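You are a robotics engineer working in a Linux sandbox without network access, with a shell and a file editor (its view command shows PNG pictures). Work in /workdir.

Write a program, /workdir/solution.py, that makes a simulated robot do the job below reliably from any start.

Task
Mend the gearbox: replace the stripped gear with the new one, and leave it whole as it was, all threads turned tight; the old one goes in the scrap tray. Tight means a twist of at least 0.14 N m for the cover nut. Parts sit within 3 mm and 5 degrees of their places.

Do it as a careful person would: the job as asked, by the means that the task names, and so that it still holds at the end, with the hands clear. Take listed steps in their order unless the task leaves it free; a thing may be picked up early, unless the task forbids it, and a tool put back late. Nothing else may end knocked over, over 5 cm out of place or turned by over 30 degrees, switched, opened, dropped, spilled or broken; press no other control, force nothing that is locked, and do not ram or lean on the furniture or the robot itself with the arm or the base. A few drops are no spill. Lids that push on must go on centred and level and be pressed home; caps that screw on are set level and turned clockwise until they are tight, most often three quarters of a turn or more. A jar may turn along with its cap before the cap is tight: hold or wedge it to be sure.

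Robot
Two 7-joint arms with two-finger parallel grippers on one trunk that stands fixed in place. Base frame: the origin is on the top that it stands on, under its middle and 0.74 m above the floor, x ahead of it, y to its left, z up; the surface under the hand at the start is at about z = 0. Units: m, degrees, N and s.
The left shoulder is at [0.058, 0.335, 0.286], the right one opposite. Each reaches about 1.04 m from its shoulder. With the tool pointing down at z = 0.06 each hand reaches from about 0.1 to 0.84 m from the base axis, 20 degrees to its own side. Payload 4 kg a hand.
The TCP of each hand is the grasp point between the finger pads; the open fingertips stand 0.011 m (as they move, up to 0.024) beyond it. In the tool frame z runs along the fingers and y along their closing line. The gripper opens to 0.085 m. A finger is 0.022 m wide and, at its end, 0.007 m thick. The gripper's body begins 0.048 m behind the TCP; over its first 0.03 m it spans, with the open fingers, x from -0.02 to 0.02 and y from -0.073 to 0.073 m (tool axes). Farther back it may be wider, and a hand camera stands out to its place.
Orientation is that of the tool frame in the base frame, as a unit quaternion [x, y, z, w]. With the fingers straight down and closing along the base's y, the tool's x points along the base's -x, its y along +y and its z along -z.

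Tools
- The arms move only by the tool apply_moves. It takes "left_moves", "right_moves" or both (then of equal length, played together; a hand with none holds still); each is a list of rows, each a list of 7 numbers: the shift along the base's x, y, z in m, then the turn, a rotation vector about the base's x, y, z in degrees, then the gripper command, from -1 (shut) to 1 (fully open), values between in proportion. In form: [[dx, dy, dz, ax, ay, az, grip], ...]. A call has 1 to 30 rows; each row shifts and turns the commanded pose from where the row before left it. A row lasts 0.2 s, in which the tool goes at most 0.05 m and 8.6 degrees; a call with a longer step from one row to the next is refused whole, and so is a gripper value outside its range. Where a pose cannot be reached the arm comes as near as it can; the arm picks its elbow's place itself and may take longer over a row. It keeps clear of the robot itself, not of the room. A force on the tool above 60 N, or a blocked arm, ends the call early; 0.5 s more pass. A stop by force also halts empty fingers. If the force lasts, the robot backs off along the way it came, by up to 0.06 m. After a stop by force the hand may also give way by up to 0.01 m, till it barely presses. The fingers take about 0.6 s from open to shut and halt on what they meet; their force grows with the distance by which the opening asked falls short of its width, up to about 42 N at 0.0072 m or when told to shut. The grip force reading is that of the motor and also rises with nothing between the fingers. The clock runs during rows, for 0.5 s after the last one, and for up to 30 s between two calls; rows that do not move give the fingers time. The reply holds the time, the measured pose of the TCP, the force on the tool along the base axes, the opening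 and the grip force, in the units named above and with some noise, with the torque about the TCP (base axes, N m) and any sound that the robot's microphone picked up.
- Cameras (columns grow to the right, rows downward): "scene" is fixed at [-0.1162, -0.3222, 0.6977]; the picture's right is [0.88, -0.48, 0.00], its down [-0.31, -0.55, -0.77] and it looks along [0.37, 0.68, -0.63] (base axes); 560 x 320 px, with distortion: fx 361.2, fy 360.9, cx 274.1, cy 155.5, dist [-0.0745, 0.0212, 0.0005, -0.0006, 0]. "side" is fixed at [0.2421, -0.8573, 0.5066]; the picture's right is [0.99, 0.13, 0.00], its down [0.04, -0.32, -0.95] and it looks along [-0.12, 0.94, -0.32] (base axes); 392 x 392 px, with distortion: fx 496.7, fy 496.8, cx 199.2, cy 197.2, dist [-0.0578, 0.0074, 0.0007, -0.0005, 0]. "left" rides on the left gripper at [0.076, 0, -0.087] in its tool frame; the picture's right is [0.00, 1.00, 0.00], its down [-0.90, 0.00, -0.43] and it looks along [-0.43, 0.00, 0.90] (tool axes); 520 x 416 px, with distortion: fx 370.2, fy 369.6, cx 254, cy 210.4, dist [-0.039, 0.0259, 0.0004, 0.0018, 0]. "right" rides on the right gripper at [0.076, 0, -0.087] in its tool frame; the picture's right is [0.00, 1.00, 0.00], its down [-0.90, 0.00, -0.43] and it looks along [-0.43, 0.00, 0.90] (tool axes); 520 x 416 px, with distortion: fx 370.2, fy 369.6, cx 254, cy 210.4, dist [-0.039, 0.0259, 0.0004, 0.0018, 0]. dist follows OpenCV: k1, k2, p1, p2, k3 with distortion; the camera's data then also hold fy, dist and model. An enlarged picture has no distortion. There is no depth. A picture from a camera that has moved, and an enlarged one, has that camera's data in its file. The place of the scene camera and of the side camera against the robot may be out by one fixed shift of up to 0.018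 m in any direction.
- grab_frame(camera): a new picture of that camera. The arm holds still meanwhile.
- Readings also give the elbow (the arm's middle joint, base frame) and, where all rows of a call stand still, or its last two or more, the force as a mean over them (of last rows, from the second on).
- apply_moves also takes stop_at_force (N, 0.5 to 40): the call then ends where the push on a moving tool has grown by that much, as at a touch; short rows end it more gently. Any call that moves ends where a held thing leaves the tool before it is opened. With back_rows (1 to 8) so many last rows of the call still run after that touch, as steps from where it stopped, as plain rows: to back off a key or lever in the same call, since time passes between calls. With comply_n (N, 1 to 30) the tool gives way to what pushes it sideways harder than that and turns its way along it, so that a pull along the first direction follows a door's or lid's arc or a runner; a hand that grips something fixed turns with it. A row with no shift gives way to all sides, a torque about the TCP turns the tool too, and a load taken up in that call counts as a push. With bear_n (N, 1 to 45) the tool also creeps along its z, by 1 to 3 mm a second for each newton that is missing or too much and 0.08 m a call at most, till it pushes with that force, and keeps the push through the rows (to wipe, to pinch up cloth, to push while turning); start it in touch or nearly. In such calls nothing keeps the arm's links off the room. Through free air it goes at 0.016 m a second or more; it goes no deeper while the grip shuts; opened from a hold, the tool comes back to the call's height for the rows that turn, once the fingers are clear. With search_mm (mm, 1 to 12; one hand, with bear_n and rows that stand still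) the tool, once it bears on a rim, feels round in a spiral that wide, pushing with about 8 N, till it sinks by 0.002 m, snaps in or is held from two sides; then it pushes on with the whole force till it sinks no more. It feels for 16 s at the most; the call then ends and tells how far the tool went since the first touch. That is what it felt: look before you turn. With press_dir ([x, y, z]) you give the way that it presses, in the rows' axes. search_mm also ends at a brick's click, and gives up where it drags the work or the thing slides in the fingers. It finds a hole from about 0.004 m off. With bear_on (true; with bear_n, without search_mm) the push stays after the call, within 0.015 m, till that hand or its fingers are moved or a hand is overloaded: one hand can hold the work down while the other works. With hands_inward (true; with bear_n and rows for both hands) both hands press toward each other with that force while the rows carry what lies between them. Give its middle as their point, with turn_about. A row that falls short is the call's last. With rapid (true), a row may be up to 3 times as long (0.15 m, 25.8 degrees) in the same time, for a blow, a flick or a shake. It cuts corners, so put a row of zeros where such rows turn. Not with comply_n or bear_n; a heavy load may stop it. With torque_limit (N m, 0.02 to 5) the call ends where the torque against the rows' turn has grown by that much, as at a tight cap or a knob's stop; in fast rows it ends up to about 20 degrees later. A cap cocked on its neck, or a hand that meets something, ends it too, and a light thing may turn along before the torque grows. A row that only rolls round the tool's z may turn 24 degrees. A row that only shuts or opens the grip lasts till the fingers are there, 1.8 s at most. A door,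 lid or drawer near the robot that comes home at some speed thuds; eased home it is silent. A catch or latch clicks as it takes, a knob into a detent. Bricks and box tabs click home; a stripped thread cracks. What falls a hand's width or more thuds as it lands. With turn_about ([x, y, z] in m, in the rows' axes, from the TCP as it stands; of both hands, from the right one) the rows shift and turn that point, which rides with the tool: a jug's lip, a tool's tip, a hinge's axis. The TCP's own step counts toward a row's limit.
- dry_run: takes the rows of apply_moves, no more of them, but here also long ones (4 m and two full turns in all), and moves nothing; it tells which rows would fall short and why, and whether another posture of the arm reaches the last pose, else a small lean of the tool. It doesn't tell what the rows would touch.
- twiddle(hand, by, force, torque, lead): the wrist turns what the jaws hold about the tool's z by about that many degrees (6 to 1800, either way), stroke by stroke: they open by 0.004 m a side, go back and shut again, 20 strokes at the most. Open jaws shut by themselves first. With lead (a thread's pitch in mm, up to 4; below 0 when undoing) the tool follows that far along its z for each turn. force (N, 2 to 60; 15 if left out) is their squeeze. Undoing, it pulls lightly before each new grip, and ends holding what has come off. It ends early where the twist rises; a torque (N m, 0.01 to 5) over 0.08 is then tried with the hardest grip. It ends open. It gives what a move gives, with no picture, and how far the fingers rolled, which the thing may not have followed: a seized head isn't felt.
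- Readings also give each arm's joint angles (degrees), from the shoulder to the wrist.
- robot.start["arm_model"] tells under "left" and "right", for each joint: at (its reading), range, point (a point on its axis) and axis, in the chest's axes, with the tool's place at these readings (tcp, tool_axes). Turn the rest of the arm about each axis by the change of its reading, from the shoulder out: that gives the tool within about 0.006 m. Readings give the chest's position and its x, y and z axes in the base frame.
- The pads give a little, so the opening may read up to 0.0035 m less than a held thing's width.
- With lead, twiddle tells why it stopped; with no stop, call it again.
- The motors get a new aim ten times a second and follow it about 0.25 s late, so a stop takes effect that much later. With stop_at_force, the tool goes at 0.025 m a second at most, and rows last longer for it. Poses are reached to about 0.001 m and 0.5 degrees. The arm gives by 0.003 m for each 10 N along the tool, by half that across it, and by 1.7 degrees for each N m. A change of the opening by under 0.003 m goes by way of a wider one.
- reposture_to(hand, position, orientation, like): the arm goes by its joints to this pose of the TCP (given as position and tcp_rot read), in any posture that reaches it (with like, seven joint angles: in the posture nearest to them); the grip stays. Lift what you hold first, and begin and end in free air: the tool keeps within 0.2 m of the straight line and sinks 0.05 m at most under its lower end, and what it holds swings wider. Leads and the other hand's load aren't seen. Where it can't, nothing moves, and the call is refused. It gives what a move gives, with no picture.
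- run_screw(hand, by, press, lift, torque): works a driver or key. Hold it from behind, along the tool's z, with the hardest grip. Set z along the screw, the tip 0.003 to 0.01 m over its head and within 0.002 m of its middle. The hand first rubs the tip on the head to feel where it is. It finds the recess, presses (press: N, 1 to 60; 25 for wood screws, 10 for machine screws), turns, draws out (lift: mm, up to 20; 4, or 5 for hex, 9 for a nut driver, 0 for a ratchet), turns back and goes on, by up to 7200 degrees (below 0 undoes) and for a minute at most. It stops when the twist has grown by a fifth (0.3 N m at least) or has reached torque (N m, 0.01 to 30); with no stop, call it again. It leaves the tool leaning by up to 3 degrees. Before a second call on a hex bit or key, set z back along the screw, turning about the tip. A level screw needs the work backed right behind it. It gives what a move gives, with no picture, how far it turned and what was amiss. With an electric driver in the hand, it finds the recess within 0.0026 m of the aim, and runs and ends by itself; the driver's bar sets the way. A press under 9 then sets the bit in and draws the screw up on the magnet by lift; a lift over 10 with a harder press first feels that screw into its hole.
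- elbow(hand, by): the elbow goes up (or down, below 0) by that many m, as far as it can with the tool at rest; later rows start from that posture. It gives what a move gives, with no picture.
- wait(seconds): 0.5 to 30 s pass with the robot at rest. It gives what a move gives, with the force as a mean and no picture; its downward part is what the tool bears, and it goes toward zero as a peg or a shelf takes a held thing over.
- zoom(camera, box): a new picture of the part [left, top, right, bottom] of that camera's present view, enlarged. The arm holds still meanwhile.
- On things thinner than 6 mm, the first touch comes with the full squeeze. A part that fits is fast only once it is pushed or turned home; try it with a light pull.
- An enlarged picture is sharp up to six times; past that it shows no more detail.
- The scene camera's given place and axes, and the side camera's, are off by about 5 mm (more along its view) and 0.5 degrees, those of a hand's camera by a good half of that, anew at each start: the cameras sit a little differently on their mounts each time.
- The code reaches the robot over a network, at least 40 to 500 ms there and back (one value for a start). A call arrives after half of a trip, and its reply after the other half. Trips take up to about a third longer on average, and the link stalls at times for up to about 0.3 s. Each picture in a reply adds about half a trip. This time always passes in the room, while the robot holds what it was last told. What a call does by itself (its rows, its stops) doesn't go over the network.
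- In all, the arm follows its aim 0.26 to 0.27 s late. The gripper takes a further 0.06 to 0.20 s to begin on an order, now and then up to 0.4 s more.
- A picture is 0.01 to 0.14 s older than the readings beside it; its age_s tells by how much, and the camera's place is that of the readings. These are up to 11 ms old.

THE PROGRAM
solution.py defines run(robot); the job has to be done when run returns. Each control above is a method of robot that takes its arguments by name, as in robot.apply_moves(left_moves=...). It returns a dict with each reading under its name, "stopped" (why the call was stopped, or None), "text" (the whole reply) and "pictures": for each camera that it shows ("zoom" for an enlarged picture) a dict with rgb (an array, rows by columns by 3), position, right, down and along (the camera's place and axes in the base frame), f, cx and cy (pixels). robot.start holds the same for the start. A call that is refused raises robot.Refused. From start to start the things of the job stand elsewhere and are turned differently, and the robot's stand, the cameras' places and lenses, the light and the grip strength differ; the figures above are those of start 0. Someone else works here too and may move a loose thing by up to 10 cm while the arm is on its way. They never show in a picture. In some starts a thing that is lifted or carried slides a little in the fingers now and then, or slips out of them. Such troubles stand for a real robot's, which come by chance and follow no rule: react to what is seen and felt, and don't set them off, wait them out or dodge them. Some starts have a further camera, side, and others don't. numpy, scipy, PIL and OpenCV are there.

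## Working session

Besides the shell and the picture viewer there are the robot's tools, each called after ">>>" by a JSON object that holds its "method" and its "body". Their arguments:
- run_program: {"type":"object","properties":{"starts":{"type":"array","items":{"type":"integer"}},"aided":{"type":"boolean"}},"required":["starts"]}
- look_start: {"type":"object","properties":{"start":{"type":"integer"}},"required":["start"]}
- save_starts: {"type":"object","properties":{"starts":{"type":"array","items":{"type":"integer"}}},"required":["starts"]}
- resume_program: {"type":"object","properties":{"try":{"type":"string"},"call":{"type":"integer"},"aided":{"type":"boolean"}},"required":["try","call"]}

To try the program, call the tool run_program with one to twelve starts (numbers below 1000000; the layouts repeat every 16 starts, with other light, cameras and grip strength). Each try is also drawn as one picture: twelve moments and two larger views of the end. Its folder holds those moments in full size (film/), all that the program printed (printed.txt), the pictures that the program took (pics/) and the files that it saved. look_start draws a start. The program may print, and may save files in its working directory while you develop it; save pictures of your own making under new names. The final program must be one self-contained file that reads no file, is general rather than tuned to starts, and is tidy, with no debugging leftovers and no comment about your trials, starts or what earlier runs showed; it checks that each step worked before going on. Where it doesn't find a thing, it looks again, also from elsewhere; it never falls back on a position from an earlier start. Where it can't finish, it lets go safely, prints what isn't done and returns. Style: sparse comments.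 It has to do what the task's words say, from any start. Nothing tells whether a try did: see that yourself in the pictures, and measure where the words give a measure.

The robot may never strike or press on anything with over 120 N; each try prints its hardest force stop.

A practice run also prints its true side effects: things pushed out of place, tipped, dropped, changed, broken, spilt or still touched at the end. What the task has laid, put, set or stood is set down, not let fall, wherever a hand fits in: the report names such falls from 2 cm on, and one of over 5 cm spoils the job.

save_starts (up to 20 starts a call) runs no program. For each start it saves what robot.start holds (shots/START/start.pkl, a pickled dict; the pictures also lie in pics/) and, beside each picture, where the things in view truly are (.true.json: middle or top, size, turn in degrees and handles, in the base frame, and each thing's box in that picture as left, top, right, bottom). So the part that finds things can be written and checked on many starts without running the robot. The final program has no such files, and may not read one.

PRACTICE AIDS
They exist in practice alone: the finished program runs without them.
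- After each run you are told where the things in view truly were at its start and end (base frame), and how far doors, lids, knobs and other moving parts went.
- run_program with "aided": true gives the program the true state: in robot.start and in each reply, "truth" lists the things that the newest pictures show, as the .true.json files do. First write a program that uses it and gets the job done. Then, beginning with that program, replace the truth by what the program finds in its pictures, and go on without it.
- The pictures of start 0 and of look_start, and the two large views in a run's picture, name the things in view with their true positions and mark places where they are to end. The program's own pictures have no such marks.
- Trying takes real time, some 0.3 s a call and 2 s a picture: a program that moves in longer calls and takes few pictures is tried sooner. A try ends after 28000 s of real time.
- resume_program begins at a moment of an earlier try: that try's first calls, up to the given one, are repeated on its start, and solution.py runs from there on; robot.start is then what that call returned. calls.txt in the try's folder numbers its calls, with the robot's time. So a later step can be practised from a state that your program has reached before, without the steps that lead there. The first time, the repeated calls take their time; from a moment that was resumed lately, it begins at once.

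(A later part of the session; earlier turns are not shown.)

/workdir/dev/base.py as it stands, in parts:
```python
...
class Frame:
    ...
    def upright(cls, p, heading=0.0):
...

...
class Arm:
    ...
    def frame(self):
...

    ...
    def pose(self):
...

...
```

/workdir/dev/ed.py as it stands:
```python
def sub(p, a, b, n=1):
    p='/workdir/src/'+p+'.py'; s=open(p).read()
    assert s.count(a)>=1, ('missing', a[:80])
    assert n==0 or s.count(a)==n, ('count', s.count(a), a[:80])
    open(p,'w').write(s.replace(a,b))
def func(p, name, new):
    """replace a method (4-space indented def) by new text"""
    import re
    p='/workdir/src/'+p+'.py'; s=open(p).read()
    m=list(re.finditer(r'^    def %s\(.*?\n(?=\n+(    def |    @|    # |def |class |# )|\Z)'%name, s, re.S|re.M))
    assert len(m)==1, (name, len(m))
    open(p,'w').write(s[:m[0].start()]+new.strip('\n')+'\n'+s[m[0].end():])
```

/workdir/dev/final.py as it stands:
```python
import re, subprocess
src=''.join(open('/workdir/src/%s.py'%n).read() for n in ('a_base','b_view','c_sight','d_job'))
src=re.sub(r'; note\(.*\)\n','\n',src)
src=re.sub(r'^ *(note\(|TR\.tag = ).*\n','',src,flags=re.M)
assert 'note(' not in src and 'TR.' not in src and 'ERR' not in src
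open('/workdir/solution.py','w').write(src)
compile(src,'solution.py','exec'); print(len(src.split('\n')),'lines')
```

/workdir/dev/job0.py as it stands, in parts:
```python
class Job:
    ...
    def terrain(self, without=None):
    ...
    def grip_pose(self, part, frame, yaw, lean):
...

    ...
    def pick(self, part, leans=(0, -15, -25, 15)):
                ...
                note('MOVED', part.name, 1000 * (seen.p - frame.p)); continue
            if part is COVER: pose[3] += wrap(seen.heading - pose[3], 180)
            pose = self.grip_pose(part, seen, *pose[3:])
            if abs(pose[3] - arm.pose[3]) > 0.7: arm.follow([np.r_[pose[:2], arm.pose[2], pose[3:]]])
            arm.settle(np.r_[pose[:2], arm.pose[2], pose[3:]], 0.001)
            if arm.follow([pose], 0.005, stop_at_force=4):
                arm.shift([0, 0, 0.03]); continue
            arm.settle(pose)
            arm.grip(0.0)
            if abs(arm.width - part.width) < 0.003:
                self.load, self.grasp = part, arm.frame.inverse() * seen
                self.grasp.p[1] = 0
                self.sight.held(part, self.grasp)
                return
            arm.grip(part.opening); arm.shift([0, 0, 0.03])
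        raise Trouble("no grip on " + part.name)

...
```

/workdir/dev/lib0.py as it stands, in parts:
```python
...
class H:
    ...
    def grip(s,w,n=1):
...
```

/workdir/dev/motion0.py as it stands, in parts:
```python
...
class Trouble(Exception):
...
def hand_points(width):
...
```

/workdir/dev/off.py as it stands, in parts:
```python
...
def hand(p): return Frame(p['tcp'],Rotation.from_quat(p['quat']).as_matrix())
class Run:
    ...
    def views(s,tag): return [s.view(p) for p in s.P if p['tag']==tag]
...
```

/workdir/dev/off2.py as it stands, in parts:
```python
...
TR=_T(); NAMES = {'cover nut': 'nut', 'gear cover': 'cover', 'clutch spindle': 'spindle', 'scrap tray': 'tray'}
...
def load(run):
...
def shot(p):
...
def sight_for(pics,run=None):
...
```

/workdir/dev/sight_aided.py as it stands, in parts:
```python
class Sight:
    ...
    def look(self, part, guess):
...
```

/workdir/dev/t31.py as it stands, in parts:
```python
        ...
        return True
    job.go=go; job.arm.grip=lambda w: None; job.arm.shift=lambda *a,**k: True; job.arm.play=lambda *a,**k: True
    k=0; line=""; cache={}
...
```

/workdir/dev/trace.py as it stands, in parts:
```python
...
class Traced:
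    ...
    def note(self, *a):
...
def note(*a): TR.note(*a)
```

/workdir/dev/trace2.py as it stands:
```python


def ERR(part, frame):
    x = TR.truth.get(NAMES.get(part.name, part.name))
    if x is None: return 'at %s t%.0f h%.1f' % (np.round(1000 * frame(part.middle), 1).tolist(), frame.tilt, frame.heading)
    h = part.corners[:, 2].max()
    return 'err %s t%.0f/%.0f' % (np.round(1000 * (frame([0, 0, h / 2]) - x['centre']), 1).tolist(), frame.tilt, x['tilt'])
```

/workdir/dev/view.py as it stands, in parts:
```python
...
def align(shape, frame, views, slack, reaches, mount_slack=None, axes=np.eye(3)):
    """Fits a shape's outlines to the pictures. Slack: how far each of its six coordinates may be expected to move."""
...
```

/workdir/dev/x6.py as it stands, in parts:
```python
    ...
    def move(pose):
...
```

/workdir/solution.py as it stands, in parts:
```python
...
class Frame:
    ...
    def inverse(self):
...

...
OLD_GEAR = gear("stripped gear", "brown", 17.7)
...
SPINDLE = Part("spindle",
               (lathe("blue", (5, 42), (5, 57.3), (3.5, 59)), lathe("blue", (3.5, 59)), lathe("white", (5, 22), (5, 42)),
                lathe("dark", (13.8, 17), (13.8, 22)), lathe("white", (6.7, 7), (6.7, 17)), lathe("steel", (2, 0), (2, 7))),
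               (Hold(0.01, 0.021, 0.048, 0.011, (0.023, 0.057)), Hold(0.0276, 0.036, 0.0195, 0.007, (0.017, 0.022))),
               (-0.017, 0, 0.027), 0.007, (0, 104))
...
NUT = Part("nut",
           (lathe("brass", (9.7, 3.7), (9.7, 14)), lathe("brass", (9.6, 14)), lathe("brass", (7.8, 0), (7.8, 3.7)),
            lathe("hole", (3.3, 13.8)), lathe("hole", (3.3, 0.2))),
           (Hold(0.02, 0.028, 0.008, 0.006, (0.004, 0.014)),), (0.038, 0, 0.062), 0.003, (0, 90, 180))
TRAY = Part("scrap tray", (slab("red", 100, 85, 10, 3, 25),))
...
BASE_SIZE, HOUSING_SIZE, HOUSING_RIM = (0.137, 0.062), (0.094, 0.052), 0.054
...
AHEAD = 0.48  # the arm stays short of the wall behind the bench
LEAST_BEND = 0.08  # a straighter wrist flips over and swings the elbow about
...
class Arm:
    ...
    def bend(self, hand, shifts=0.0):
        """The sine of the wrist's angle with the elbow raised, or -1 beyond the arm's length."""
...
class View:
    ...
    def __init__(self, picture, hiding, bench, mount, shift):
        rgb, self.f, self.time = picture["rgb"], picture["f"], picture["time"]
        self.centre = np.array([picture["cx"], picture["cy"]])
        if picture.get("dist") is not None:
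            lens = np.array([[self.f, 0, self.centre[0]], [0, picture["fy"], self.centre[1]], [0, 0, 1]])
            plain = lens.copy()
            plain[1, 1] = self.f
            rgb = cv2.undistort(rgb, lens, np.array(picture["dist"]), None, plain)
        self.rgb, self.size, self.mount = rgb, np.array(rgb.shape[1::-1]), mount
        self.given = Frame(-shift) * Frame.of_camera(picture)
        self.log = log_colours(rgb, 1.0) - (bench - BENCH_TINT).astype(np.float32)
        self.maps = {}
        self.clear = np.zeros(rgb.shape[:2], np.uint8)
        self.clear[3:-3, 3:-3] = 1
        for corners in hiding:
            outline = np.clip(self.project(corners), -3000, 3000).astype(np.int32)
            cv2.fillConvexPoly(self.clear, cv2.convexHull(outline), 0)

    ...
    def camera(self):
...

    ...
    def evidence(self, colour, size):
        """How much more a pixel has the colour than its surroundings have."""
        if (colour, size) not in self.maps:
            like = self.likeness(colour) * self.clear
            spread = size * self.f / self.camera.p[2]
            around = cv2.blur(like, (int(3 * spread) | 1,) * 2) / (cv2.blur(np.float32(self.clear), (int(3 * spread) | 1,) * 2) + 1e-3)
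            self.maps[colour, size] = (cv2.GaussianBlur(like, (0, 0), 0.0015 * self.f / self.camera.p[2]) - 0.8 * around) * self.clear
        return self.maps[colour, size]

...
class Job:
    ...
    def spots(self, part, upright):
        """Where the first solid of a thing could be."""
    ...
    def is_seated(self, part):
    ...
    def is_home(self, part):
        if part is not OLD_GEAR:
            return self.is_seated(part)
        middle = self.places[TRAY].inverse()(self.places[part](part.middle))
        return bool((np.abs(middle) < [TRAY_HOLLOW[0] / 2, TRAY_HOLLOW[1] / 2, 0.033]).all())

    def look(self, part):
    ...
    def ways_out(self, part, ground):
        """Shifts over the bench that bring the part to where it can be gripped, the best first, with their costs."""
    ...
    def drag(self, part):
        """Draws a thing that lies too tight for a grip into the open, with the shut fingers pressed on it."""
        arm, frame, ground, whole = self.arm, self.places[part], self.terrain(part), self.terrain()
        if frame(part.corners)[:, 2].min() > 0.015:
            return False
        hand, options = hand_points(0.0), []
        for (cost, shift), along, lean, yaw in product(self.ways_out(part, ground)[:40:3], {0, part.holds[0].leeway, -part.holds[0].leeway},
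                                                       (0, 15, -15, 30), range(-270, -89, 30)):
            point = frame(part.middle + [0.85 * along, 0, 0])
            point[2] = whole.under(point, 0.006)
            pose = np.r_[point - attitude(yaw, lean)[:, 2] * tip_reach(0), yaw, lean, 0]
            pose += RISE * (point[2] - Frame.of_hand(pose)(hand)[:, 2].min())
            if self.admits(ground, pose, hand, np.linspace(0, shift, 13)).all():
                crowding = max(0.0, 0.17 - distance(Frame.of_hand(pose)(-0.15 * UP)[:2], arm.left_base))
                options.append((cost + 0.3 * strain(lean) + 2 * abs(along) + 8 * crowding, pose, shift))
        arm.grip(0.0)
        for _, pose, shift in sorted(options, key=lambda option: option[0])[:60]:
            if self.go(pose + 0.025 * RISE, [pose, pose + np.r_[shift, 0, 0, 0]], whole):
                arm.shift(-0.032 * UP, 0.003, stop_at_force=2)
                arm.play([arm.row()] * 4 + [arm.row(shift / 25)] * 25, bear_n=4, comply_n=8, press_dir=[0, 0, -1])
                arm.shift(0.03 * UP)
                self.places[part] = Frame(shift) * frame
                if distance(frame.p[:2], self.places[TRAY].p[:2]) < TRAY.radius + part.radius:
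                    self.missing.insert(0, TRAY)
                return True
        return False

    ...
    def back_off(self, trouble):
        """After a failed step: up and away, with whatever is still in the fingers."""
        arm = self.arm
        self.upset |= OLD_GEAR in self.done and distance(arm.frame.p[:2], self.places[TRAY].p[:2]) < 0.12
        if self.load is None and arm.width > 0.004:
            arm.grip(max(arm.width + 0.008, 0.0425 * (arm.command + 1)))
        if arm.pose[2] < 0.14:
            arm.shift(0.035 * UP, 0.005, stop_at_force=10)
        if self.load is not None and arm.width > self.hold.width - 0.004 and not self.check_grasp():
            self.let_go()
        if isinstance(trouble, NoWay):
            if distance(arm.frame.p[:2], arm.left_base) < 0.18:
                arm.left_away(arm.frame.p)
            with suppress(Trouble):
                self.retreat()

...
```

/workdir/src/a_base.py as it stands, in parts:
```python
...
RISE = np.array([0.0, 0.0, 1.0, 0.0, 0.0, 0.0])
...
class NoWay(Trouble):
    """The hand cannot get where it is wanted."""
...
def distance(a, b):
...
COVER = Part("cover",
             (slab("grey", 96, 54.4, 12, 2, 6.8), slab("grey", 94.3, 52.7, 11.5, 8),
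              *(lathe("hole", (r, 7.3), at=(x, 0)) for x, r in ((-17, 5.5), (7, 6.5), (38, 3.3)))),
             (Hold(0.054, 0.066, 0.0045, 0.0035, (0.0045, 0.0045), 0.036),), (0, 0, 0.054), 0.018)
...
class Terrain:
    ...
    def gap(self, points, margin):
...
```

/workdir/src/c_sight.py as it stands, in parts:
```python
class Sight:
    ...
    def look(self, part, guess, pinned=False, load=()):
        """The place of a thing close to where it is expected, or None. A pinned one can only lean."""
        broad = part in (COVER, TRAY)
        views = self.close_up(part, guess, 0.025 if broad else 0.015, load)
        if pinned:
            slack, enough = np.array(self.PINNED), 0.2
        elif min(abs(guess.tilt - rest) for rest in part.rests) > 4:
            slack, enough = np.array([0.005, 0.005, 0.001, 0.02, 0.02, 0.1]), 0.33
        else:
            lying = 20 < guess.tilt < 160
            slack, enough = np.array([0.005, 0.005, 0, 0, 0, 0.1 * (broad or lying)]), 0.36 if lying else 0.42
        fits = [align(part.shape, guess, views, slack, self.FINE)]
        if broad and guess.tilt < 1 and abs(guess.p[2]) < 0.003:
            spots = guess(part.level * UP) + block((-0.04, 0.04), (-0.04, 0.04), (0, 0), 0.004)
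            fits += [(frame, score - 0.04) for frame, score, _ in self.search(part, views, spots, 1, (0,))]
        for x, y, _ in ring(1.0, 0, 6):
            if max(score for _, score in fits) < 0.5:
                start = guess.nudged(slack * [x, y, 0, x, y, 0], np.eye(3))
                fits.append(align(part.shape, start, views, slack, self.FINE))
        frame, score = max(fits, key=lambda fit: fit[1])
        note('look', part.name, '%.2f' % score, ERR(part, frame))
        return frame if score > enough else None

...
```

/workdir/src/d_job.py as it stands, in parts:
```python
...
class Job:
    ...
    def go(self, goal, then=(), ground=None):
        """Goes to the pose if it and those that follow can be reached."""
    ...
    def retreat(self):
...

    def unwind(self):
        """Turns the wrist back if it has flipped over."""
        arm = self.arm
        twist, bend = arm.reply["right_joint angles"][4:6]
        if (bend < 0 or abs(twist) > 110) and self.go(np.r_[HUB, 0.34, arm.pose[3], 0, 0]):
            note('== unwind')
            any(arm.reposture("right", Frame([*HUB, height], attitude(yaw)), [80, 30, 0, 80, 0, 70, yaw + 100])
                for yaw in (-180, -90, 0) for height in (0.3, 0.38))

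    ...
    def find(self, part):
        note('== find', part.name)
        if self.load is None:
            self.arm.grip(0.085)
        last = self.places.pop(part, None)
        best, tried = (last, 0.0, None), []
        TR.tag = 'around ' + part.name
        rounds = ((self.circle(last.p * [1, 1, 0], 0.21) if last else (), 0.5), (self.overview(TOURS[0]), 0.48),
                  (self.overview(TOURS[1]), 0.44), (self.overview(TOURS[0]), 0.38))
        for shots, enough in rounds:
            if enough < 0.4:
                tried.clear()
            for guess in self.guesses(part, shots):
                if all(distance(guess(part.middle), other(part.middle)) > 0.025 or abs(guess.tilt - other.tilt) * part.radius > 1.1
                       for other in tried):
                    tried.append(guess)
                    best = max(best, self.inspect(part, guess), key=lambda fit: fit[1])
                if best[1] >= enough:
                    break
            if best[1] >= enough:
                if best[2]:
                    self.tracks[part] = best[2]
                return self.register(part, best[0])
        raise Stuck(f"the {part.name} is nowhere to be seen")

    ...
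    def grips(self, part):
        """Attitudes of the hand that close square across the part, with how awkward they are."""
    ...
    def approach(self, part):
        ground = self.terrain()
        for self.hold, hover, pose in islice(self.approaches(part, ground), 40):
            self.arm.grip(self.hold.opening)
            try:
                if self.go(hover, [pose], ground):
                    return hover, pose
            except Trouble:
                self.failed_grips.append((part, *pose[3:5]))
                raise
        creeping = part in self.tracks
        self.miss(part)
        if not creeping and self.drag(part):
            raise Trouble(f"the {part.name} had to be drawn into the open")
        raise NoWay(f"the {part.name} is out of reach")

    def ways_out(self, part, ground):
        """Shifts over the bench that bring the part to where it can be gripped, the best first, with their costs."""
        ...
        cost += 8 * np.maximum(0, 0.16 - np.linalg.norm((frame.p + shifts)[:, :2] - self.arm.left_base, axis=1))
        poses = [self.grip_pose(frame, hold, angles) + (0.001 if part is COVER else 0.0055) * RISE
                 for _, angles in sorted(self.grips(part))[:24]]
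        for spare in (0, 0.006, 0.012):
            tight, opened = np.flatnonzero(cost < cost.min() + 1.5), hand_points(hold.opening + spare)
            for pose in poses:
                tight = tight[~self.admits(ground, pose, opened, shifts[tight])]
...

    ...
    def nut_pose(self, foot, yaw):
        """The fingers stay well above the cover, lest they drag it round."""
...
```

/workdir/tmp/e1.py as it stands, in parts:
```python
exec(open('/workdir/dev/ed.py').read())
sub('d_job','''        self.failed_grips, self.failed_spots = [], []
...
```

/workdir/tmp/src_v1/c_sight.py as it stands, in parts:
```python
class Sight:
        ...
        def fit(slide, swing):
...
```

View /workdir/tmp/a.png

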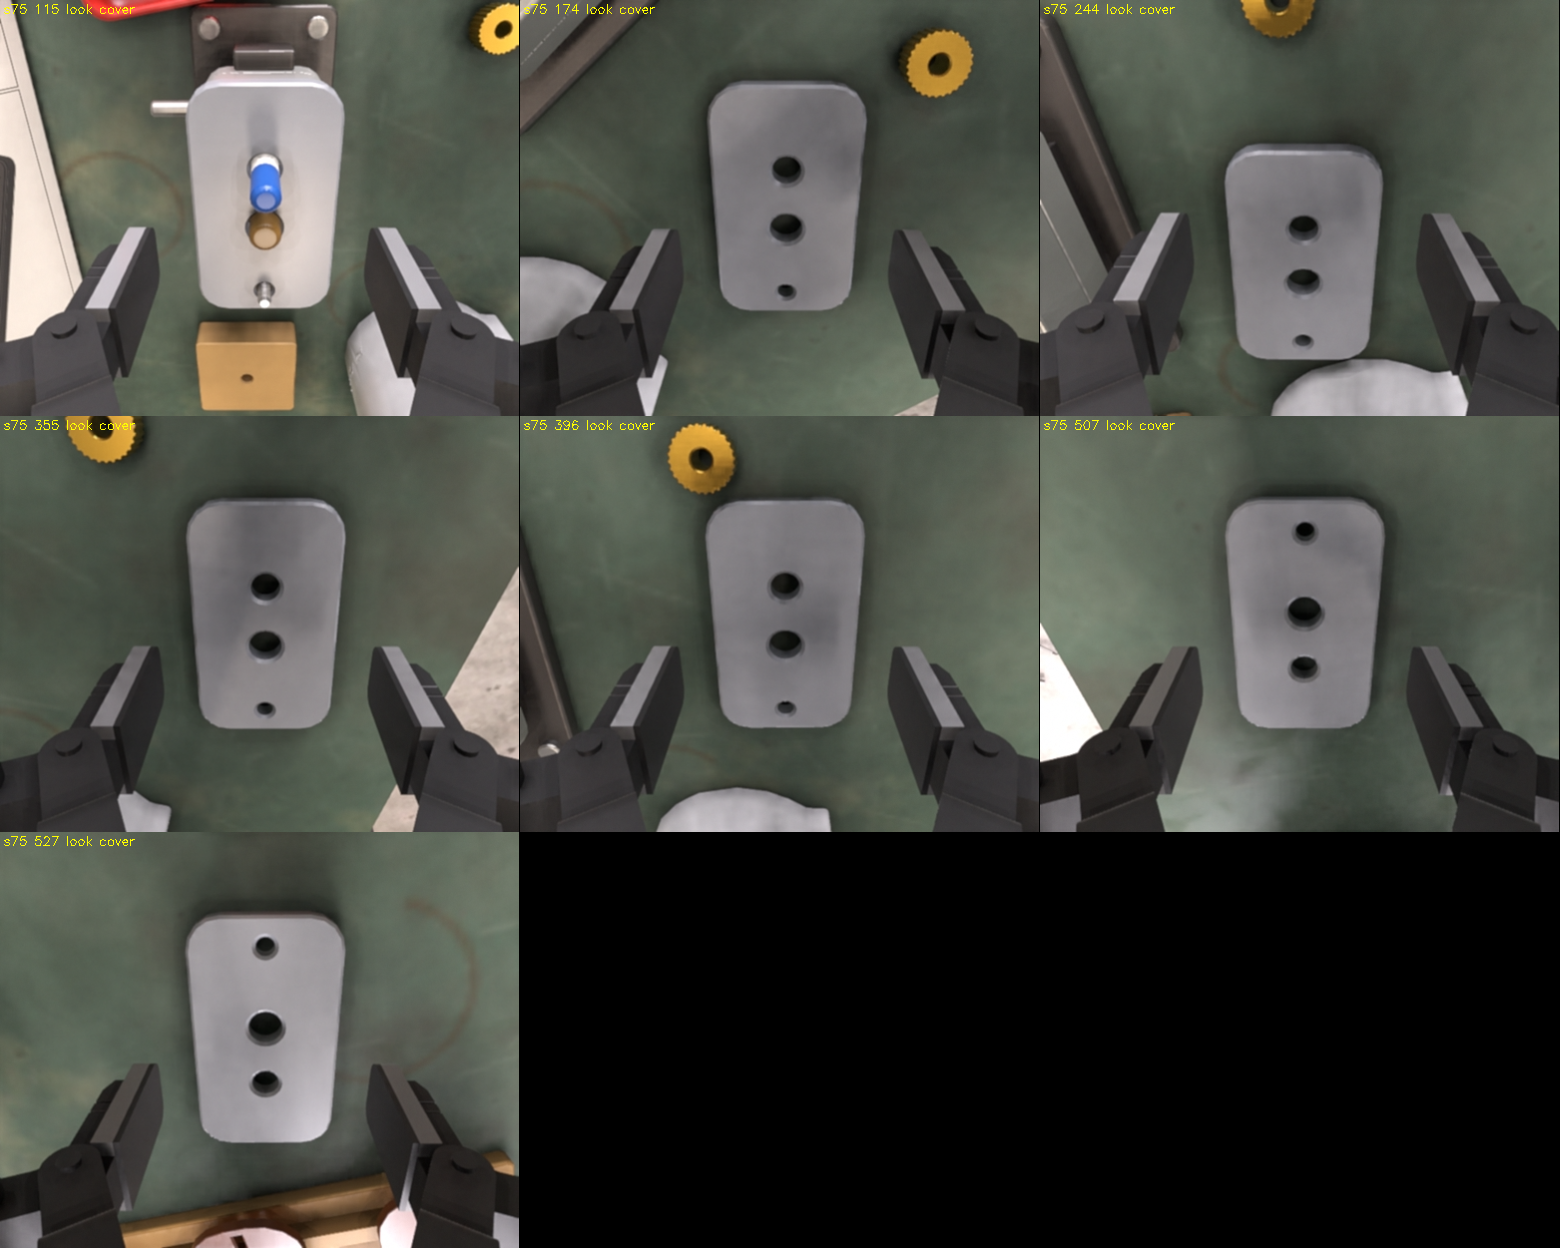

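```bash
cd /workdir; cp -r src tmp/src_v6; cat > tmp/e.py <<'E'
exec(open('/workdir/dev/ed.py').read())
sub('d_job','''    def unwind(self):''','''    def spread(self, width, ground):
        """Sets the opening of the empty fingers, where they have room to move."""
        arm, before = self.arm, self.arm.width
        if abs(width - before) > 0.002:
            swept = np.vstack([hand_points(between) for between in np.linspace(before, width, 8)])
            swept = arm.frame(swept[swept[:, 2] > -0.045])
            if ground.gap(swept, 0.004) < 0.003:
                note('== room to spread')
                if not self.go(arm.pose + RISE * max(0.02, 0.1 - swept[:, 2].min()), ground=ground) and not self.retreat():
                    raise NoWay("the fingers have no room")
        arm.grip(width)
        if arm.width > width + 0.004:
            arm.grip(before)
            raise Trouble("the empty fingers met something")

    def unwind(self):''')
sub('d_job','''        if self.load is None:
            self.arm.grip(0.085)
        last = self.places.pop(part, None)
''','''        last = self.places.pop(part, None)
        if self.load is None:
            self.spread(0.085, self.terrain())
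''')
sub('d_job','''            self.arm.grip(self.hold.opening)
            try:
                if self.go(hover''','''            self.spread(self.hold.opening, ground)
            try:
                if self.go(hover''')
sub('d_job','''        arm.grip(0.0)
        for _, pose, shift in''','''        self.spread(0.0, whole)
        for _, pose, shift in''')
sub('d_job','''        arm.grip(self.hold.opening)
        if distance(arm.frame.p, self.nut_pose(foot, arm.pose[3])[:3]) > 0.006:
''','''        if distance(arm.frame.p, self.nut_pose(foot, arm.pose[3])[:3]) <= 0.006:
            arm.grip(self.hold.opening)
        else:
            self.spread(self.hold.opening, self.terrain())
''')
sub('d_job','''        poses = [self.grip_pose(frame, hold, angles) + (0.001 if part is COVER else 0.0055) * RISE
                 for _, angles in sorted(self.grips(part))[:24]]
        for spare in (0, 0.006, 0.012):
            tight, opened = np.flatnonzero(cost < cost.min() + 1.5), hand_points(hold.opening + spare)
''','''        poses = [self.grip_pose(frame * Frame([along, 0, 0]), hold, angles) + (0.001 if part is COVER else 0.0055) * RISE
                 for _, angles in sorted(self.grips(part))[:24] for along in {0, 0.8 * hold.leeway, -0.8 * hold.leeway}]
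        for opening in (hold.width + 0.006, hold.opening, hold.opening + 0.006, hold.opening + 0.012):
            tight, opened = np.flatnonzero(cost < cost.min() + 2), hand_points(opening)
''')
sub('c_sight','''        frame, score = max(fits, key=lambda fit: fit[1])
        note('look\'''','''        frame, score = max(fits, key=lambda fit: fit[1])
        if part is COVER and score < enough:
            # It may rest askew on something low.
            (frame, score), enough = align(part.shape, frame, views, [0.005] * 3 + [0.1] * 3, self.FINE), 0.5
        note('look\'''')
E
python3 tmp/e.py; cat dev/t29.py; grep -l "^# look cover 0.35\|^# look cover 0.09" runs/*/log.txt
```

```text
import glob,re,numpy as np
rows=[]
for f in glob.glob('runs/0[345]*/log.txt'):
    for l in open(f):
        m=re.match(r'# look (.*) (\d\.\d\d) err \[(.*)\] t(\d+)/(\d+)',l)
        if m:
            e=np.linalg.norm(eval('['+m[3]+']')); rows.append((m[1],float(m[2]),e,int(m[4]),int(m[5]),f[5:-8]))
print(len(rows))
for r in sorted(rows,key=lambda r:(r[0],r[1])):
    good=r[2]<3 and abs(r[3]-r[4])<8
    if (good and r[1]<0.47) or (not good and r[1]>0.28): print('GOOD' if good else 'bad ',r[0],r[1],'%.1f'%r[2],r[3],r[4],r[5])
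runs/046_start68/log.txt
runs/050_start88/log.txt
```

```bash
cd /workdir; cat > dev/t34.py <<'E'
exec(open('/workdir/dev/off2.py').read())
import re
for run in ('054_start69','046_start68','050_start88'):
    run='/workdir/runs/'+run; pics=load(run); s=sight_for(pics,run); L=open(run+'/log.txt').read().split('\n')
    for i,l in enumerate(L):
        m=re.match(r'# look cover (0\.[0-4]\d) err (\[.*\])',l)
        if not m: continue
        n=int(L[i-1].split()[0]); p=[p for p in pics if p['n']==n][0]; TR.truth=p['truth']; c=p['truth']['cover']
        s.close_up=lambda *a,**k: s.views([shot(p)])
        for flip in (0,180):
            g=Frame.upright([*(np.array(c['centre'])+np.array(eval(m[2]))/1000)[:2],0],c['yaw']+flip)
            print(run[-11:],l,end=' -> '); print(s.look(COVER,g) is not None)
E
python3 dev/t34.py; sed -i 's/job.arm.grip=lambda w: None;/job.arm.grip=lambda w: None; job.spread=lambda *a: None;/' dev/t31.py; time python3 dev/t31.py cover 12
```

```text
054_start69 # look cover 0.41 err [0.8, 0.2, -4.0] t0/5 -> # look cover 0.57 err [-1.1, 0.1, 0.7] t6/5
True
054_start69 # look cover 0.41 err [0.8, 0.2, -4.0] t0/5 -> # look cover 0.57 err [-1.1, 0.1, 0.7] t6/5
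True
054_start69 # look cover 0.41 err [1.1, -0.1, -4.0] t0/5 -> # look cover 0.56 err [-0.5, -0.1, 0.6] t6/5
True
054_start69 # look cover 0.41 err [1.1, -0.1, -4.0] t0/5 -> # look cover 0.56 err [-0.5, -0.1, 0.6] t6/5
True
054_start69 # look cover 0.41 err [1.2, 0.1, -4.0] t0/5 -> # look cover 0.57 err [-0.7, 0.0, 0.7] t6/5
True
054_start69 # look cover 0.41 err [1.2, 0.1, -4.0] t0/5 -> # look cover 0.57 err [-0.7, 0.0, 0.7] t6/5
True
054_start69 # look cover 0.41 err [1.3, 0.1, -4.0] t0/5 -> # look cover 0.56 err [-0.7, 0.1, 0.6] t6/5
True
054_start69 # look cover 0.41 err [1.3, 0.1, -4.0] t0/5 -> # look cover 0.56 err [-0.7, 0.1, 0.6] t6/5
True
046_start68 # look cover 0.09 err [5.7, 72.1, -0.0] t0/0 -> # look cover 0.18 err [6.2, 58.9, 0.4] t1/0
False
046_start68 # look cover 0.09 err [5.7, 72.1, -0.0] t0/0 -> # look cover 0.19 err [6.3, 56.6, -0.1] t2/0
False
050_start88 # look cover 0.35 err [-16.5, 49.4, 0.0] t0/0 -> # look cover 0.36 err [-24.3, 51.1, -1.5] t2/0
False
050_start88 # look cover 0.35 err [-16.5, 49.4, 0.0] t0/0 -> # look cover 0.33 err [-19.2, 51.0, 0.7] t1/0
False
100 1 0 1 1 0 1 1 1 
101 1 1 1 1 1 0 1 1 
102 0 0 0 0 0 1 0 0 
103 0 1 0 0 1 0 0 0 
104 0 0 0 0 0 0 1 0 
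106 0 0 0 0 2 0 0 0 
110 0 1 0 0 0 0 1 0 
t94 0 0 0 0 X(232,179,101) 0 0 0 
t96 0 0 1 1 0 0 0 1 
t97 0 0 0 0 2 1 0 1 
t98 0 0 0 0 0 0 0 0 
t99 1 1 0 0 0 1 0 0 
{'0': 66, '1': 27, '2': 2, 'X': 1} slowest 3.0 s
real	1m43.164s
user	1m35.311s
sys	0m8.139s
```

```bash
cd /workdir; cat > tmp/e.py <<'E'
exec(open('/workdir/dev/ed.py').read())
sub('d_job','''            return self.is_seated(part)
        middle =''','''            return self.is_seated(part)
        if TRAY not in self.places:
            return False
        middle =''')
sub('d_job','''        self.upset |= OLD_GEAR in self.done and distance(arm.frame.p[:2], self.places[TRAY].p[:2]) < 0.12
''','''        if OLD_GEAR in self.done and TRAY in self.places:
            self.upset |= distance(arm.frame.p[:2], self.places[TRAY].p[:2]) < 0.12
''')
E
python3 tmp/e.py; grep -h " app1 " runs/053*/log.txt | grep -o " w[0-9.]* " | tr -d ' w' | awk '{printf "%d\n",$1+0.5}' | sort -n | uniq -c | tr '\n' ';'; echo; python3 dev/final.py; cat > dev/unused.py <<'E'
import ast,re,collections
src=open('/workdir/solution.py').read(); t=ast.parse(src)
words=collections.Counter(re.findall(r'[A-Za-z_]\w*',src))
for n in ast.walk(t):
    if isinstance(n,(ast.FunctionDef,ast.ClassDef)) and words[n.name]<2 and not n.name.startswith('__'): print('unused def',n.name)
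    if isinstance(n,ast.alias) and words[n.asname or n.name]<2: print('unused import',n.name)
    if isinstance(n,ast.Attribute) and isinstance(n.ctx,ast.Store) and not any(isinstance(m,ast.Attribute) and m.attr==n.attr and isinstance(m.ctx,ast.Load) for m in ast.walk(t)): print('unused attr',n.attr)
    if isinstance(n,ast.FunctionDef):
        st={m.id for m in ast.walk(n) if isinstance(m,ast.Name) and isinstance(m.ctx,ast.Store)}|{a.arg for a in n.args.args}
        ld={m.id for m in ast.walk(n) if isinstance(m,ast.Name) and isinstance(m.ctx,ast.Load)}
        if st-ld-{'_','self','cls'}: print('unused local',n.name,st-ld-{'_','self','cls'})
for n in t.body:
    if isinstance(n,ast.Assign):
        for m in ast.walk(n.targets[0]):
            if isinstance(m,ast.Name) and words[m.id]<2: print('unused const',m.id)
import builtins
g={m.id for n in t.body if isinstance(n,ast.Assign) for m in ast.walk(n.targets[0]) if isinstance(m,ast.Name)}|{n.name for n in t.body if isinstance(n,(ast.FunctionDef,ast.ClassDef))}|{a.asname or a.name for a in ast.walk(t) if isinstance(a,ast.alias)}|set(dir(builtins))
for top in t.body:
  for n in (top.body if isinstance(top,ast.ClassDef) else [top]):
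    if isinstance(n,ast.FunctionDef):
        st={m.id for m in ast.walk(n) if isinstance(m,ast.Name) and isinstance(m.ctx,ast.Store)}|{a.arg for a in ast.walk(n) if isinstance(a,ast.arg)}|{m.name for m in ast.walk(n) if isinstance(m,(ast.FunctionDef,ast.ExceptHandler))}
        u={m.id for m in ast.walk(n) if isinstance(m,ast.Name)}-st-g
        if u: print('undefined?',n.name,u)
print('longest',max(map(len,src.split('\n'))),'over120',sum(len(l)>130 for l in src.split('\n')))
E
python3 dev/unused.py; grep -n "#" solution.py | cut -c1-170
```

```text
    103 10;     96 12;    464 20;     94 21;    110 22;      5 23;      1 25;     23 27;    382 28;     17 29;      3 30;    153 54;     77 66;     35 67;      1 74;     23 85;      2 86;
1839 lines
unused attr rgb
undefined? search {'FINE'}
longest 143 over120 13
31:# Geometry
107:# Models of the things and of the hand
121:    contact: float  # height on the part
122:    depth: float  # of the fingertips beyond that
123:    span: tuple  # the heights between which the pads can bear
124:    leeway: float = 0.0  # and how far along the part's length, either way
132:    seat: tuple = (0, 0, 0)  # in the gearbox's axes
133:    entry: float = 0.0  # how far it is guided into its seat
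134:    rests: tuple = (0,)  # tilts at which it lies still
205:NUT_OFFSET = 0.002  # from the middle of the pads; it keeps the wrist off the left arm's column
207:AHEAD = 0.48  # the arm stays short of the wall behind the bench
208:LEAST_BEND = 0.08  # a straighter wrist flips over and swings the elbow about
286:# Motion
453:# Pictures
759:        # The nut on its head differs only by the faint edge of its collar.
796:            # It may rest askew on something low.
835:# The job
839:HEADROOM = 0.055  # over the bench; below it the hand feels its way
858:        self.tracks = {}  # of things that creep over the bench: place, time and velocity
859:        self.upset = False  # the tray may have been struck since the old gear went in
861:    # Finding a way
986:    # Finding things
1054:            # White on pale grey: it scores low in the housing.
1214:    # Picking up
1427:    # Putting down
1610:    # The nut
1703:        # The pads slip on the knurl; the weaker the grip, the more strokes it takes to draw the nut tight.
1726:    # The course of the job
```

```bash
cd /workdir; grep -h -B2 -A2 -E " app1 .* w(2[2-6]\.[5-9]|2[3-6]\.|29\.[5-9]|30\.|7[0-9]\.|6[89]\.)" runs/053*/log.txt runs/051*/log.txt | cut -c1-140 | head -90
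```

```text
# look spindle 0.66 err [-0.2, 0.4, -1.5] t0/0
# == pick stripped gear
228 app1 t375.0 [160.6 59.9 89.3] y-270.2 l-0.6 F[0.0, 1.1, 0.0] M[0.01, -0.02, -0.02] w24.5 g0  E[5, -11, 64] 
229 dry ok
230 app8 t377.6 [160.2 246.0 105.7] y-269.6 l0.1 F[1.4, -0.4, 0.5] M[-0.01, 0.01, 0.01] w21.7 g0  E[5, -1, 56] 
--
269 app12 t436.3 [160.1 247.7 76.7] y-269.7 l0.9 F[-0.1, -0.9, 5.1] M[0.02, 0.02, 0.01] w12.1 g41 bear=5,comp=1.5,pres=[0, 0, -1] E[5, 0, 54
# short 0.101
270 app1 t438.4 [160.1 247.7 76.6] y-269.7 l0.9 F[-0.1, 0.6, -0.2] M[-0.01, 0.01, -0.04] w22.5 g0  E[5, 0, 54] new g[160, 247, 46] y-15 t0 
271 app3 t439.8 [159.6 247.2 103.7] y-269.7 l0.8 F[0.2, 0.3, 0.5] M[-0.01, 0.03, -0.01] w22.5 g0  E[5, 0, 56] 
272 pic look new gear
--
# look spindle 0.68 err [-1.0, -0.5, -1.5] t0/0
# == pick stripped gear
166 app1 t294.1 [183.5 86.8 89.9] y-240.0 l-0.7 F[-0.3, 0.3, -0.4] M[-0.01, 0.01, -0.02] w26.8 g2  E[8, -10, 63] 
167 dry ok
168 app5 t296.0 [158.4 196.6 106.3] y-254.9 l0.1 F[-0.2, 0.1, -0.6] M[0.02, 0.05, 0.03] w21.6 g0  E[5, -4, 59] 
--
181 app3 t309.9 [176.9 39.7 57.4] y-254.8 l0.8 F[-0.5, 0.4, 1.9] M[-0.04, -0.01, 0.02] w12.0 g43 stop=3 E[8, -9, 63] strip[177, 40, 28] y-90
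# short -0.3027
182 app1 t311.4 [176.9 39.7 57.3] y-254.8 l0.8 F[1.2, 0.5, -0.1] M[0.0, -0.01, 0.04] w22.5 g0  E[8, -9, 63] 
183 app3 t312.7 [177.1 40.1 87.9] y-254.8 l0.8 F[0.2, 1.4, 0.1] M[0.0, 0.01, 0.02] w22.5 g0  E[7, -11, 64] 
184 pic look stripped gear
--
188 pic look new gear
# look new gear 0.66 err [-0.4, -0.4, -0.0] t0/0
189 app1 t323.3 [263.8 409.5 83.7] y-254.9 l-12.9 F[0.1, -0.2, 0.4] M[-0.02, 0.0, -0.03] w22.5 g0  E[16, 5, 42] 
190 app7 t325.4 [263.1 415.4 53.1] y-254.8 l-12.1 F[0.6, -0.3, 0.9] M[-0.01, 0.0, 0.03] w22.5 g0 stop=4 E[17, 6, 39] 
191 app1 t326.3 [262.9 415.6 53.6] y-254.8 l-12.1 F[0.3, -0.8, 0.5] M[0.01, 0.0, 0.0] w22.5 g0  E[17, 6, 39] 
192 app1 t327.3 [262.3 414.9 54.0] y-254.8 l-12.1 F[0.2, 0.6, 0.7] M[0.0, 0.0, -0.02] w12.1 g43  E[17, 6, 39] new g[261, 418, 24] y-95 t1 
193 pic held new gear
--
# look cover 0.72 err [-0.6, -0.3, 0.0] t0/0
# TROUBLE there is no way to put the cover down
261 app1 t416.8 [109.7 -61.2 51.0] y-240.1 l-0.1 F[-1.1, 0.1, -0.6] M[0.0, -0.02, 0.0] w74.3 g0  E[6, -14, 66] 
262 app8 t419.0 [110.2 -61.1 86.4] y-240.0 l-0.1 F[0.0, 0.1, 0.9] M[0.01, 0.01, 0.03] w74.3 g0 stop=10 E[5, -18, 68] 
263 dry ok
--
# look new gear 0.11 err [-15.3, 69.2, 4.0] t0/37
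# TROUBLE the new gear is not where it was
199 app1 t354.4 [241.4 186.3 83.7] y-269.6 l0.2 F[0.6, 0.1, 0.3] M[-0.03, 0.0, 0.03] w29.5 g0  E[10, -3, 57] new g[260, 119, 20] y63 t37 
200 app8 t356.8 [241.2 187.1 118.6] y-269.7 l0.0 F[0.1, 0.3, -0.5] M[0.01, 0.01, -0.03] w29.5 g0 stop=10 E[9, -4, 59] new g[261, 116, 20] y6
# == find new gear
--
# look new gear 0.42 err [-0.5, -0.2, 0.7] t37/37
# TROUBLE the new gear is not where it was
236 app1 t420.7 [266.9 92.8 76.1] y-82.7 l-14.9 F[-0.6, -0.7, 0.8] M[0.02, 0.02, 0.01] w30.3 g0  E[18, -6, 59] 
237 app8 t423.0 [267.1 91.6 111.3] y-82.7 l-14.9 F[0.1, 0.4, -1.2] M[-0.02, 0.0, -0.02] w30.3 g0 stop=10 E[18, -8, 61] 
# == find new gear
--
# look new gear 0.42 err [-0.4, 0.1, 0.7] t37/37
# TROUBLE the new gear is not where it was
269 app1 t474.5 [265.9 91.5 75.9] y-82.9 l-14.9 F[-0.2, 0.1, -0.4] M[0.01, 0.0, -0.02] w29.6 g0  E[8, -3, 58] 
270 app8 t476.8 [265.4 91.8 112.1] y-82.8 l-14.9 F[0.3, -0.2, -0.9] M[-0.02, 0.02, -0.02] w29.6 g0 stop=10 E[8, -5, 60] 
# == find new gear
--
216 app12 t362.2 [160.2 196.4 76.5] y-254.9 l-0.5 F[-0.2, 0.4, 4.9] M[-0.06, -0.03, -0.02] w12.1 g34 bear=5,comp=1.5,pres=[0, 0, -1] E[5, -3
# short 0.0007
217 app1 t363.7 [160.3 196.2 76.4] y-254.9 l-0.5 F[0.2, -1.0, 0.5] M[-0.02, 0.0, 0.01] w22.5 g0  E[6, -3, 58] 
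218 app3 t365.0 [160.7 195.7 103.9] y-254.9 l-0.5 F[-0.8, 0.5, 0.3] M[0.0, 0.01, 0.04] w22.5 g0  E[6, -4, 59] 
219 pic look new gear
--
178 app1 t310.1 [123.3 31.1 35.4] y-93.9 l-25.3 F[0.4, -0.8, -0.1] M[0.01, 0.03, 0.01] w36.1 g0  E[14, -3, 56] 
179 app1 t310.9 [123.2 31.4 34.3] y-93.9 l-25.3 F[0.2, 0.3, 0.3] M[-0.05, 0.0, 0.0] w36.1 g0  E[14, -3, 56] 
180 app1 t311.9 [123.1 32.0 34.5] y-93.9 l-25.3 F[0.0, 0.3, -0.5] M[0.0, -0.01, -0.01] w26.9 g34  E[15, -3, 56] spind[123, 34, 16] y-39 t104
181 pic held spindle
# held spindle 0.57 err [0.2, -1.2, -0.3] t103/104 change [-0.9, -0.0, 0.0]
--
189 app14 t321.9 [222.6 214.3 90.4] y-7.4 l-25.8 F[-0.5, 0.7, -0.8] M[-0.02, -0.06, 0.01] w26.9 g34  E[14, -2, 55] spind[220, 215, 71] y46 t
190 app2 t322.9 [231.3 231.1 85.0] y0.1 l-25.9 F[-0.2, -0.4, 0.3] M[-0.02, 0.01, 0.01] w26.9 g33  E[15, -2, 55] spind[229, 231, 66] y53 t104
191 app1 t323.7 [233.0 229.6 80.6] y0.0 l-25.9 F[0.8, 0.7, -0.1] M[0.0, 0.0, 0.03] w26.9 g34 stop=4 E[15, -1, 55] spind[231, 230, 62] y53 t1
192 pic held spindle
# held spindle 0.60 err [1.4, -0.5, -0.2] t104/104 change [-0.0, -0.1, 0.0]
193 app10 t326.7 [231.6 230.7 32.9] y-0.0 l-26.2 F[0.3, -0.2, 0.1] M[0.05, 0.05, -0.01] w26.9 g34 stop=4 E[15, 0, 53] spind[230, 231, 14] y5
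194 app1 t327.5 [232.5 229.7 33.6] y-0.0 l-26.2 F[-0.5, 0.2, 0.4] M[0.0, 0.01, -0.03] w26.9 g34  E[15, 0, 53] spind[230, 230, 15] y53 t105 
195 app1 t328.3 [231.7 230.6 33.7] y-0.1 l-26.2 F[0.6, 0.0, 0.2] M[-0.03, 0.03, 0.01] w26.9 g33  E[15, 0, 53] spind[230, 231, 15] y53 t105 
196 app1 t329.1 [231.8 229.4 33.7] y-0.0 l-26.3 F[-0.5, 0.6, 1.2] M[-0.02, 0.0, 0.02] w26.9 g34  E[15, 0, 53] spind[230, 230, 15] y53 t105 
197 app1 t329.9 [231.5 229.4 33.2] y-0.1 l-26.2 F[0.1, -0.2, 0.2] M[-0.02, 0.01, 0.02] w26.9 g34  E[15, 1, 52] spind[229, 230, 14] y53 t105 
198 app3 t331.1 [231.7 230.1 31.0] y-0.0 l-26.2 F[0.2, 0.1, 1.4] M[0.03, 0.01, -0.01] w26.9 g33 stop=3 E[14, 1, 52] spind[230, 230, 12] y53 
# short 0.6638
--
244 app3 t386.2 [129.7 22.8 58.4] y-179.8 l0.0 F[0.6, -0.3, 1.2] M[0.0, 0.01, 0.03] w12.2 g34 stop=3 E[5, -11, 64] strip[130, 23, 28] y-90 t
# short -0.2177
245 app1 t387.3 [129.6 22.8 58.3] y-179.8 l0.0 F[-0.3, -0.5, -0.4] M[-0.01, -0.01, 0.02] w22.6 g0  E[5, -11, 64] strip[130, 23, 28] y-90 t0 
246 app3 t388.5 [130.4 22.7 88.5] y-179.8 l0.0 F[0.5, -0.2, 0.6] M[0.0, 0.01, 0.02] w22.6 g0  E[5, -13, 66] 
247 pic look stripped gear
--
251 pic look new gear
# look new gear 0.58 err [0.1, -0.5, 0.0] t0/0
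252 app1 t397.0 [60.8 139.9 85.1] y-179.9 l-0.2 F[0.0, -0.4, -1.2] M[-0.03, 0.01, 0.05] w22.6 g0  E[0, -8, 61] 
```

```bash
cd /workdir; cat > tmp/e.py <<'E'
exec(open('/workdir/dev/ed.py').read())
sub('d_job','''        if arm.width > width + 0.004:
''','''        if width + 0.004 < arm.width < before + 0.001:
''')
sub('b_view','self.rgb, self.size, self.mount = rgb, np.array(rgb.shape[1::-1]), mount','self.size, self.mount = np.array(rgb.shape[1::-1]), mount')
E
python3 tmp/e.py; python3 dev/final.py; python3 dev/unused.py; awk 'length>130 {print FILENAME": "FNR": "$0}' solution.py
```

```text
1839 lines
undefined? search {'FINE'}
longest 143 over120 13
solution.py: 408:         """A quick test: the arm can take the pose, so shifted, and the points on the hand miss the wall and the left arm's column."""
solution.py: 542:             around = cv2.blur(like, (int(3 * spread) | 1,) * 2) / (cv2.blur(np.float32(self.clear), (int(3 * spread) | 1,) * 2) + 1e-3)
solution.py: 543:             self.maps[colour, size] = (cv2.GaussianBlur(like, (0, 0), 0.0015 * self.f / self.camera.p[2]) - 0.8 * around) * self.clear
solution.py: 827:             (before, then), (after, now) = (align(part.shape, seen, [view], [0.01, 0.01, 0, 0, 0, 0.02], self.FINE) for view in views)
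solution.py: 917:             if swept[:, 0].max() < max(AHEAD, swept[:len(body), 0].max() + 0.002) and min(bends) > min(LEAST_BEND, bends[0] - 0.01):
solution.py: 1091:                 if all(distance(guess(part.middle), other(part.middle)) > 0.025 or abs(guess.tilt - other.tilt) * part.radius > 1.1
solution.py: 1128:             return off.tilt < 3 and distance(off(SPINDLE.seat), SPINDLE.seat) < 0.0022 and distance(off(NUT.seat), NUT.seat) < 0.0022
solution.py: 1169:             self.tracks[part] = seen, self.arm.time, (seen(part.middle) - before(part.middle)) * [1, 1, 0] / (self.arm.time - since)
solution.py: 1317:         for (cost, shift), along, lean, yaw in product(self.ways_out(part, ground)[:40:3], {0, part.holds[0].leeway, -part.holds[0].leeway},
solution.py: 1361:             if np.linalg.norm(seen(part.corners) - planned(part.corners), axis=1).max() < (0.011 if part in self.tracks else 0.005):
solution.py: 1448:         return [(point, yaw, 0) for yaw in sorted(yaws[(yaws > -292) & (yaws < 80)], key=lambda yaw: abs(yaw - now) + abs(yaw + 240) / 2)]
solution.py: 1495:             blocks += (ground.gap(spots[:, None] + hand(hand_points(hold.opening)), 0.008) < 0) | (self.arm.bend(hand, spots) < 2 * LEAST_BEND)
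solution.py: 1773:         stray = wanted is OLD_GEAR and (np.abs(self.box.inverse()(self.places[OLD_GEAR].p)[:2]) > np.divide(HOUSING_SIZE, 2)).any()
```

```bash
cd /workdir; cat > tmp/e.py <<'E'
exec(open('/workdir/dev/ed.py').read())
sub('a_base','''"""A quick test: the arm can take the pose, so shifted, and the points on the hand miss the wall and the left arm's column."""''',
 '''"""A quick test: the arm can take the pose, so shifted, and the points miss the wall and the left arm's column."""''')
sub('b_view','''            spread = size * self.f / self.camera.p[2]
            around = cv2.blur(like, (int(3 * spread) | 1,) * 2) / (cv2.blur(np.float32(self.clear), (int(3 * spread) | 1,) * 2) + 1e-3)
            self.maps[colour, size] = (cv2.GaussianBlur(like, (0, 0), 0.0015 * self.f / self.camera.p[2]) - 0.8 * around) * self.clear
''','''            scale = self.f / self.camera.p[2]
            window = (int(3 * size * scale) | 1,) * 2
            around = cv2.blur(like, window) / (cv2.blur(np.float32(self.clear), window) + 1e-3)
            self.maps[colour, size] = (cv2.GaussianBlur(like, (0, 0), 0.0015 * scale) - 0.8 * around) * self.clear
''')
sub('c_sight','''            (before, then), (after, now) = (align(part.shape, seen, [view], [0.01, 0.01, 0, 0, 0, 0.02], self.FINE) for view in views)
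''','''            slack = [0.01, 0.01, 0, 0, 0, 0.02]
            (before, then), (after, now) = (align(part.shape, seen, [view], slack, self.FINE) for view in views)
''')
sub('d_job','''            if swept[:, 0].max() < max(AHEAD, swept[:len(body), 0].max() + 0.002) and min(bends) > min(LEAST_BEND, bends[0] - 0.01):
''','''            if (swept[:, 0].max() < max(AHEAD, swept[:len(body), 0].max() + 0.002)
                    and min(bends) > min(LEAST_BEND, bends[0] - 0.01)):
''')
sub('d_job','''                if all(distance(guess(part.middle), other(part.middle)) > 0.025 or abs(guess.tilt - other.tilt) * part.radius > 1.1
                       for other in tried):
''','''                if all(distance(guess(part.middle), other(part.middle)) > 0.025
                       or abs(guess.tilt - other.tilt) * part.radius > 1.1 for other in tried):
''')
sub('d_job','''            return off.tilt < 3 and distance(off(SPINDLE.seat), SPINDLE.seat) < 0.0022 and distance(off(NUT.seat), NUT.seat) < 0.0022
''','''            return off.tilt < 3 and all(distance(off(hole), hole) < 0.0022 for hole in (SPINDLE.seat, NUT.seat))
''')
sub('d_job','''            self.tracks[part] = seen, self.arm.time, (seen(part.middle) - before(part.middle)) * [1, 1, 0] / (self.arm.time - since)
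''','''            crept = (seen(part.middle) - before(part.middle)) * [1, 1, 0]
            self.tracks[part] = seen, self.arm.time, crept / (self.arm.time - since)
''')
sub('d_job','''        hand, options = hand_points(0.0), []
        for (cost, shift), along, lean, yaw in product(self.ways_out(part, ground)[:40:3], {0, part.holds[0].leeway, -part.holds[0].leeway},
''','''        hand, leeway, options = hand_points(0.0), part.holds[0].leeway, []
        for (cost, shift), along, lean, yaw in product(self.ways_out(part, ground)[:40:3], {0, leeway, -leeway},
''')
sub('d_job','''            if np.linalg.norm(seen(part.corners) - planned(part.corners), axis=1).max() < (0.011 if part in self.tracks else 0.005):
''','''            off = np.linalg.norm(seen(part.corners) - planned(part.corners), axis=1).max()
            if off < (0.011 if part in self.tracks else 0.005):
''')
sub('d_job','''        return [(point, yaw, 0) for yaw in sorted(yaws[(yaws > -292) & (yaws < 80)], key=lambda yaw: abs(yaw - now) + abs(yaw + 240) / 2)]
''','''        yaws = yaws[(yaws > -292) & (yaws < 80)]
        return [(point, yaw, 0) for yaw in sorted(yaws, key=lambda yaw: abs(yaw - now) + abs(yaw + 240) / 2)]
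''')
sub('d_job','''            blocks += (ground.gap(spots[:, None] + hand(hand_points(hold.opening)), 0.008) < 0) | (self.arm.bend(hand, spots) < 2 * LEAST_BEND)
''','''            gap = ground.gap(spots[:, None] + hand(hand_points(hold.opening)), 0.008)
            blocks += (gap < 0) | (self.arm.bend(hand, spots) < 2 * LEAST_BEND)
''')
sub('d_job','''        stray = wanted is OLD_GEAR and (np.abs(self.box.inverse()(self.places[OLD_GEAR].p)[:2]) > np.divide(HOUSING_SIZE, 2)).any()
''','''        in_box = self.box.inverse()(self.places[OLD_GEAR].p)
        stray = wanted is OLD_GEAR and (np.abs(in_box[:2]) > np.divide(HOUSING_SIZE, 2)).any()
''')
E
python3 tmp/e.py; python3 dev/final.py; python3 dev/unused.py; python3 -c "import solution"; cp solution.py tmp/clean_v1.py
```

```text
1847 lines
undefined? search {'FINE'}
longest 130 over120 0
```

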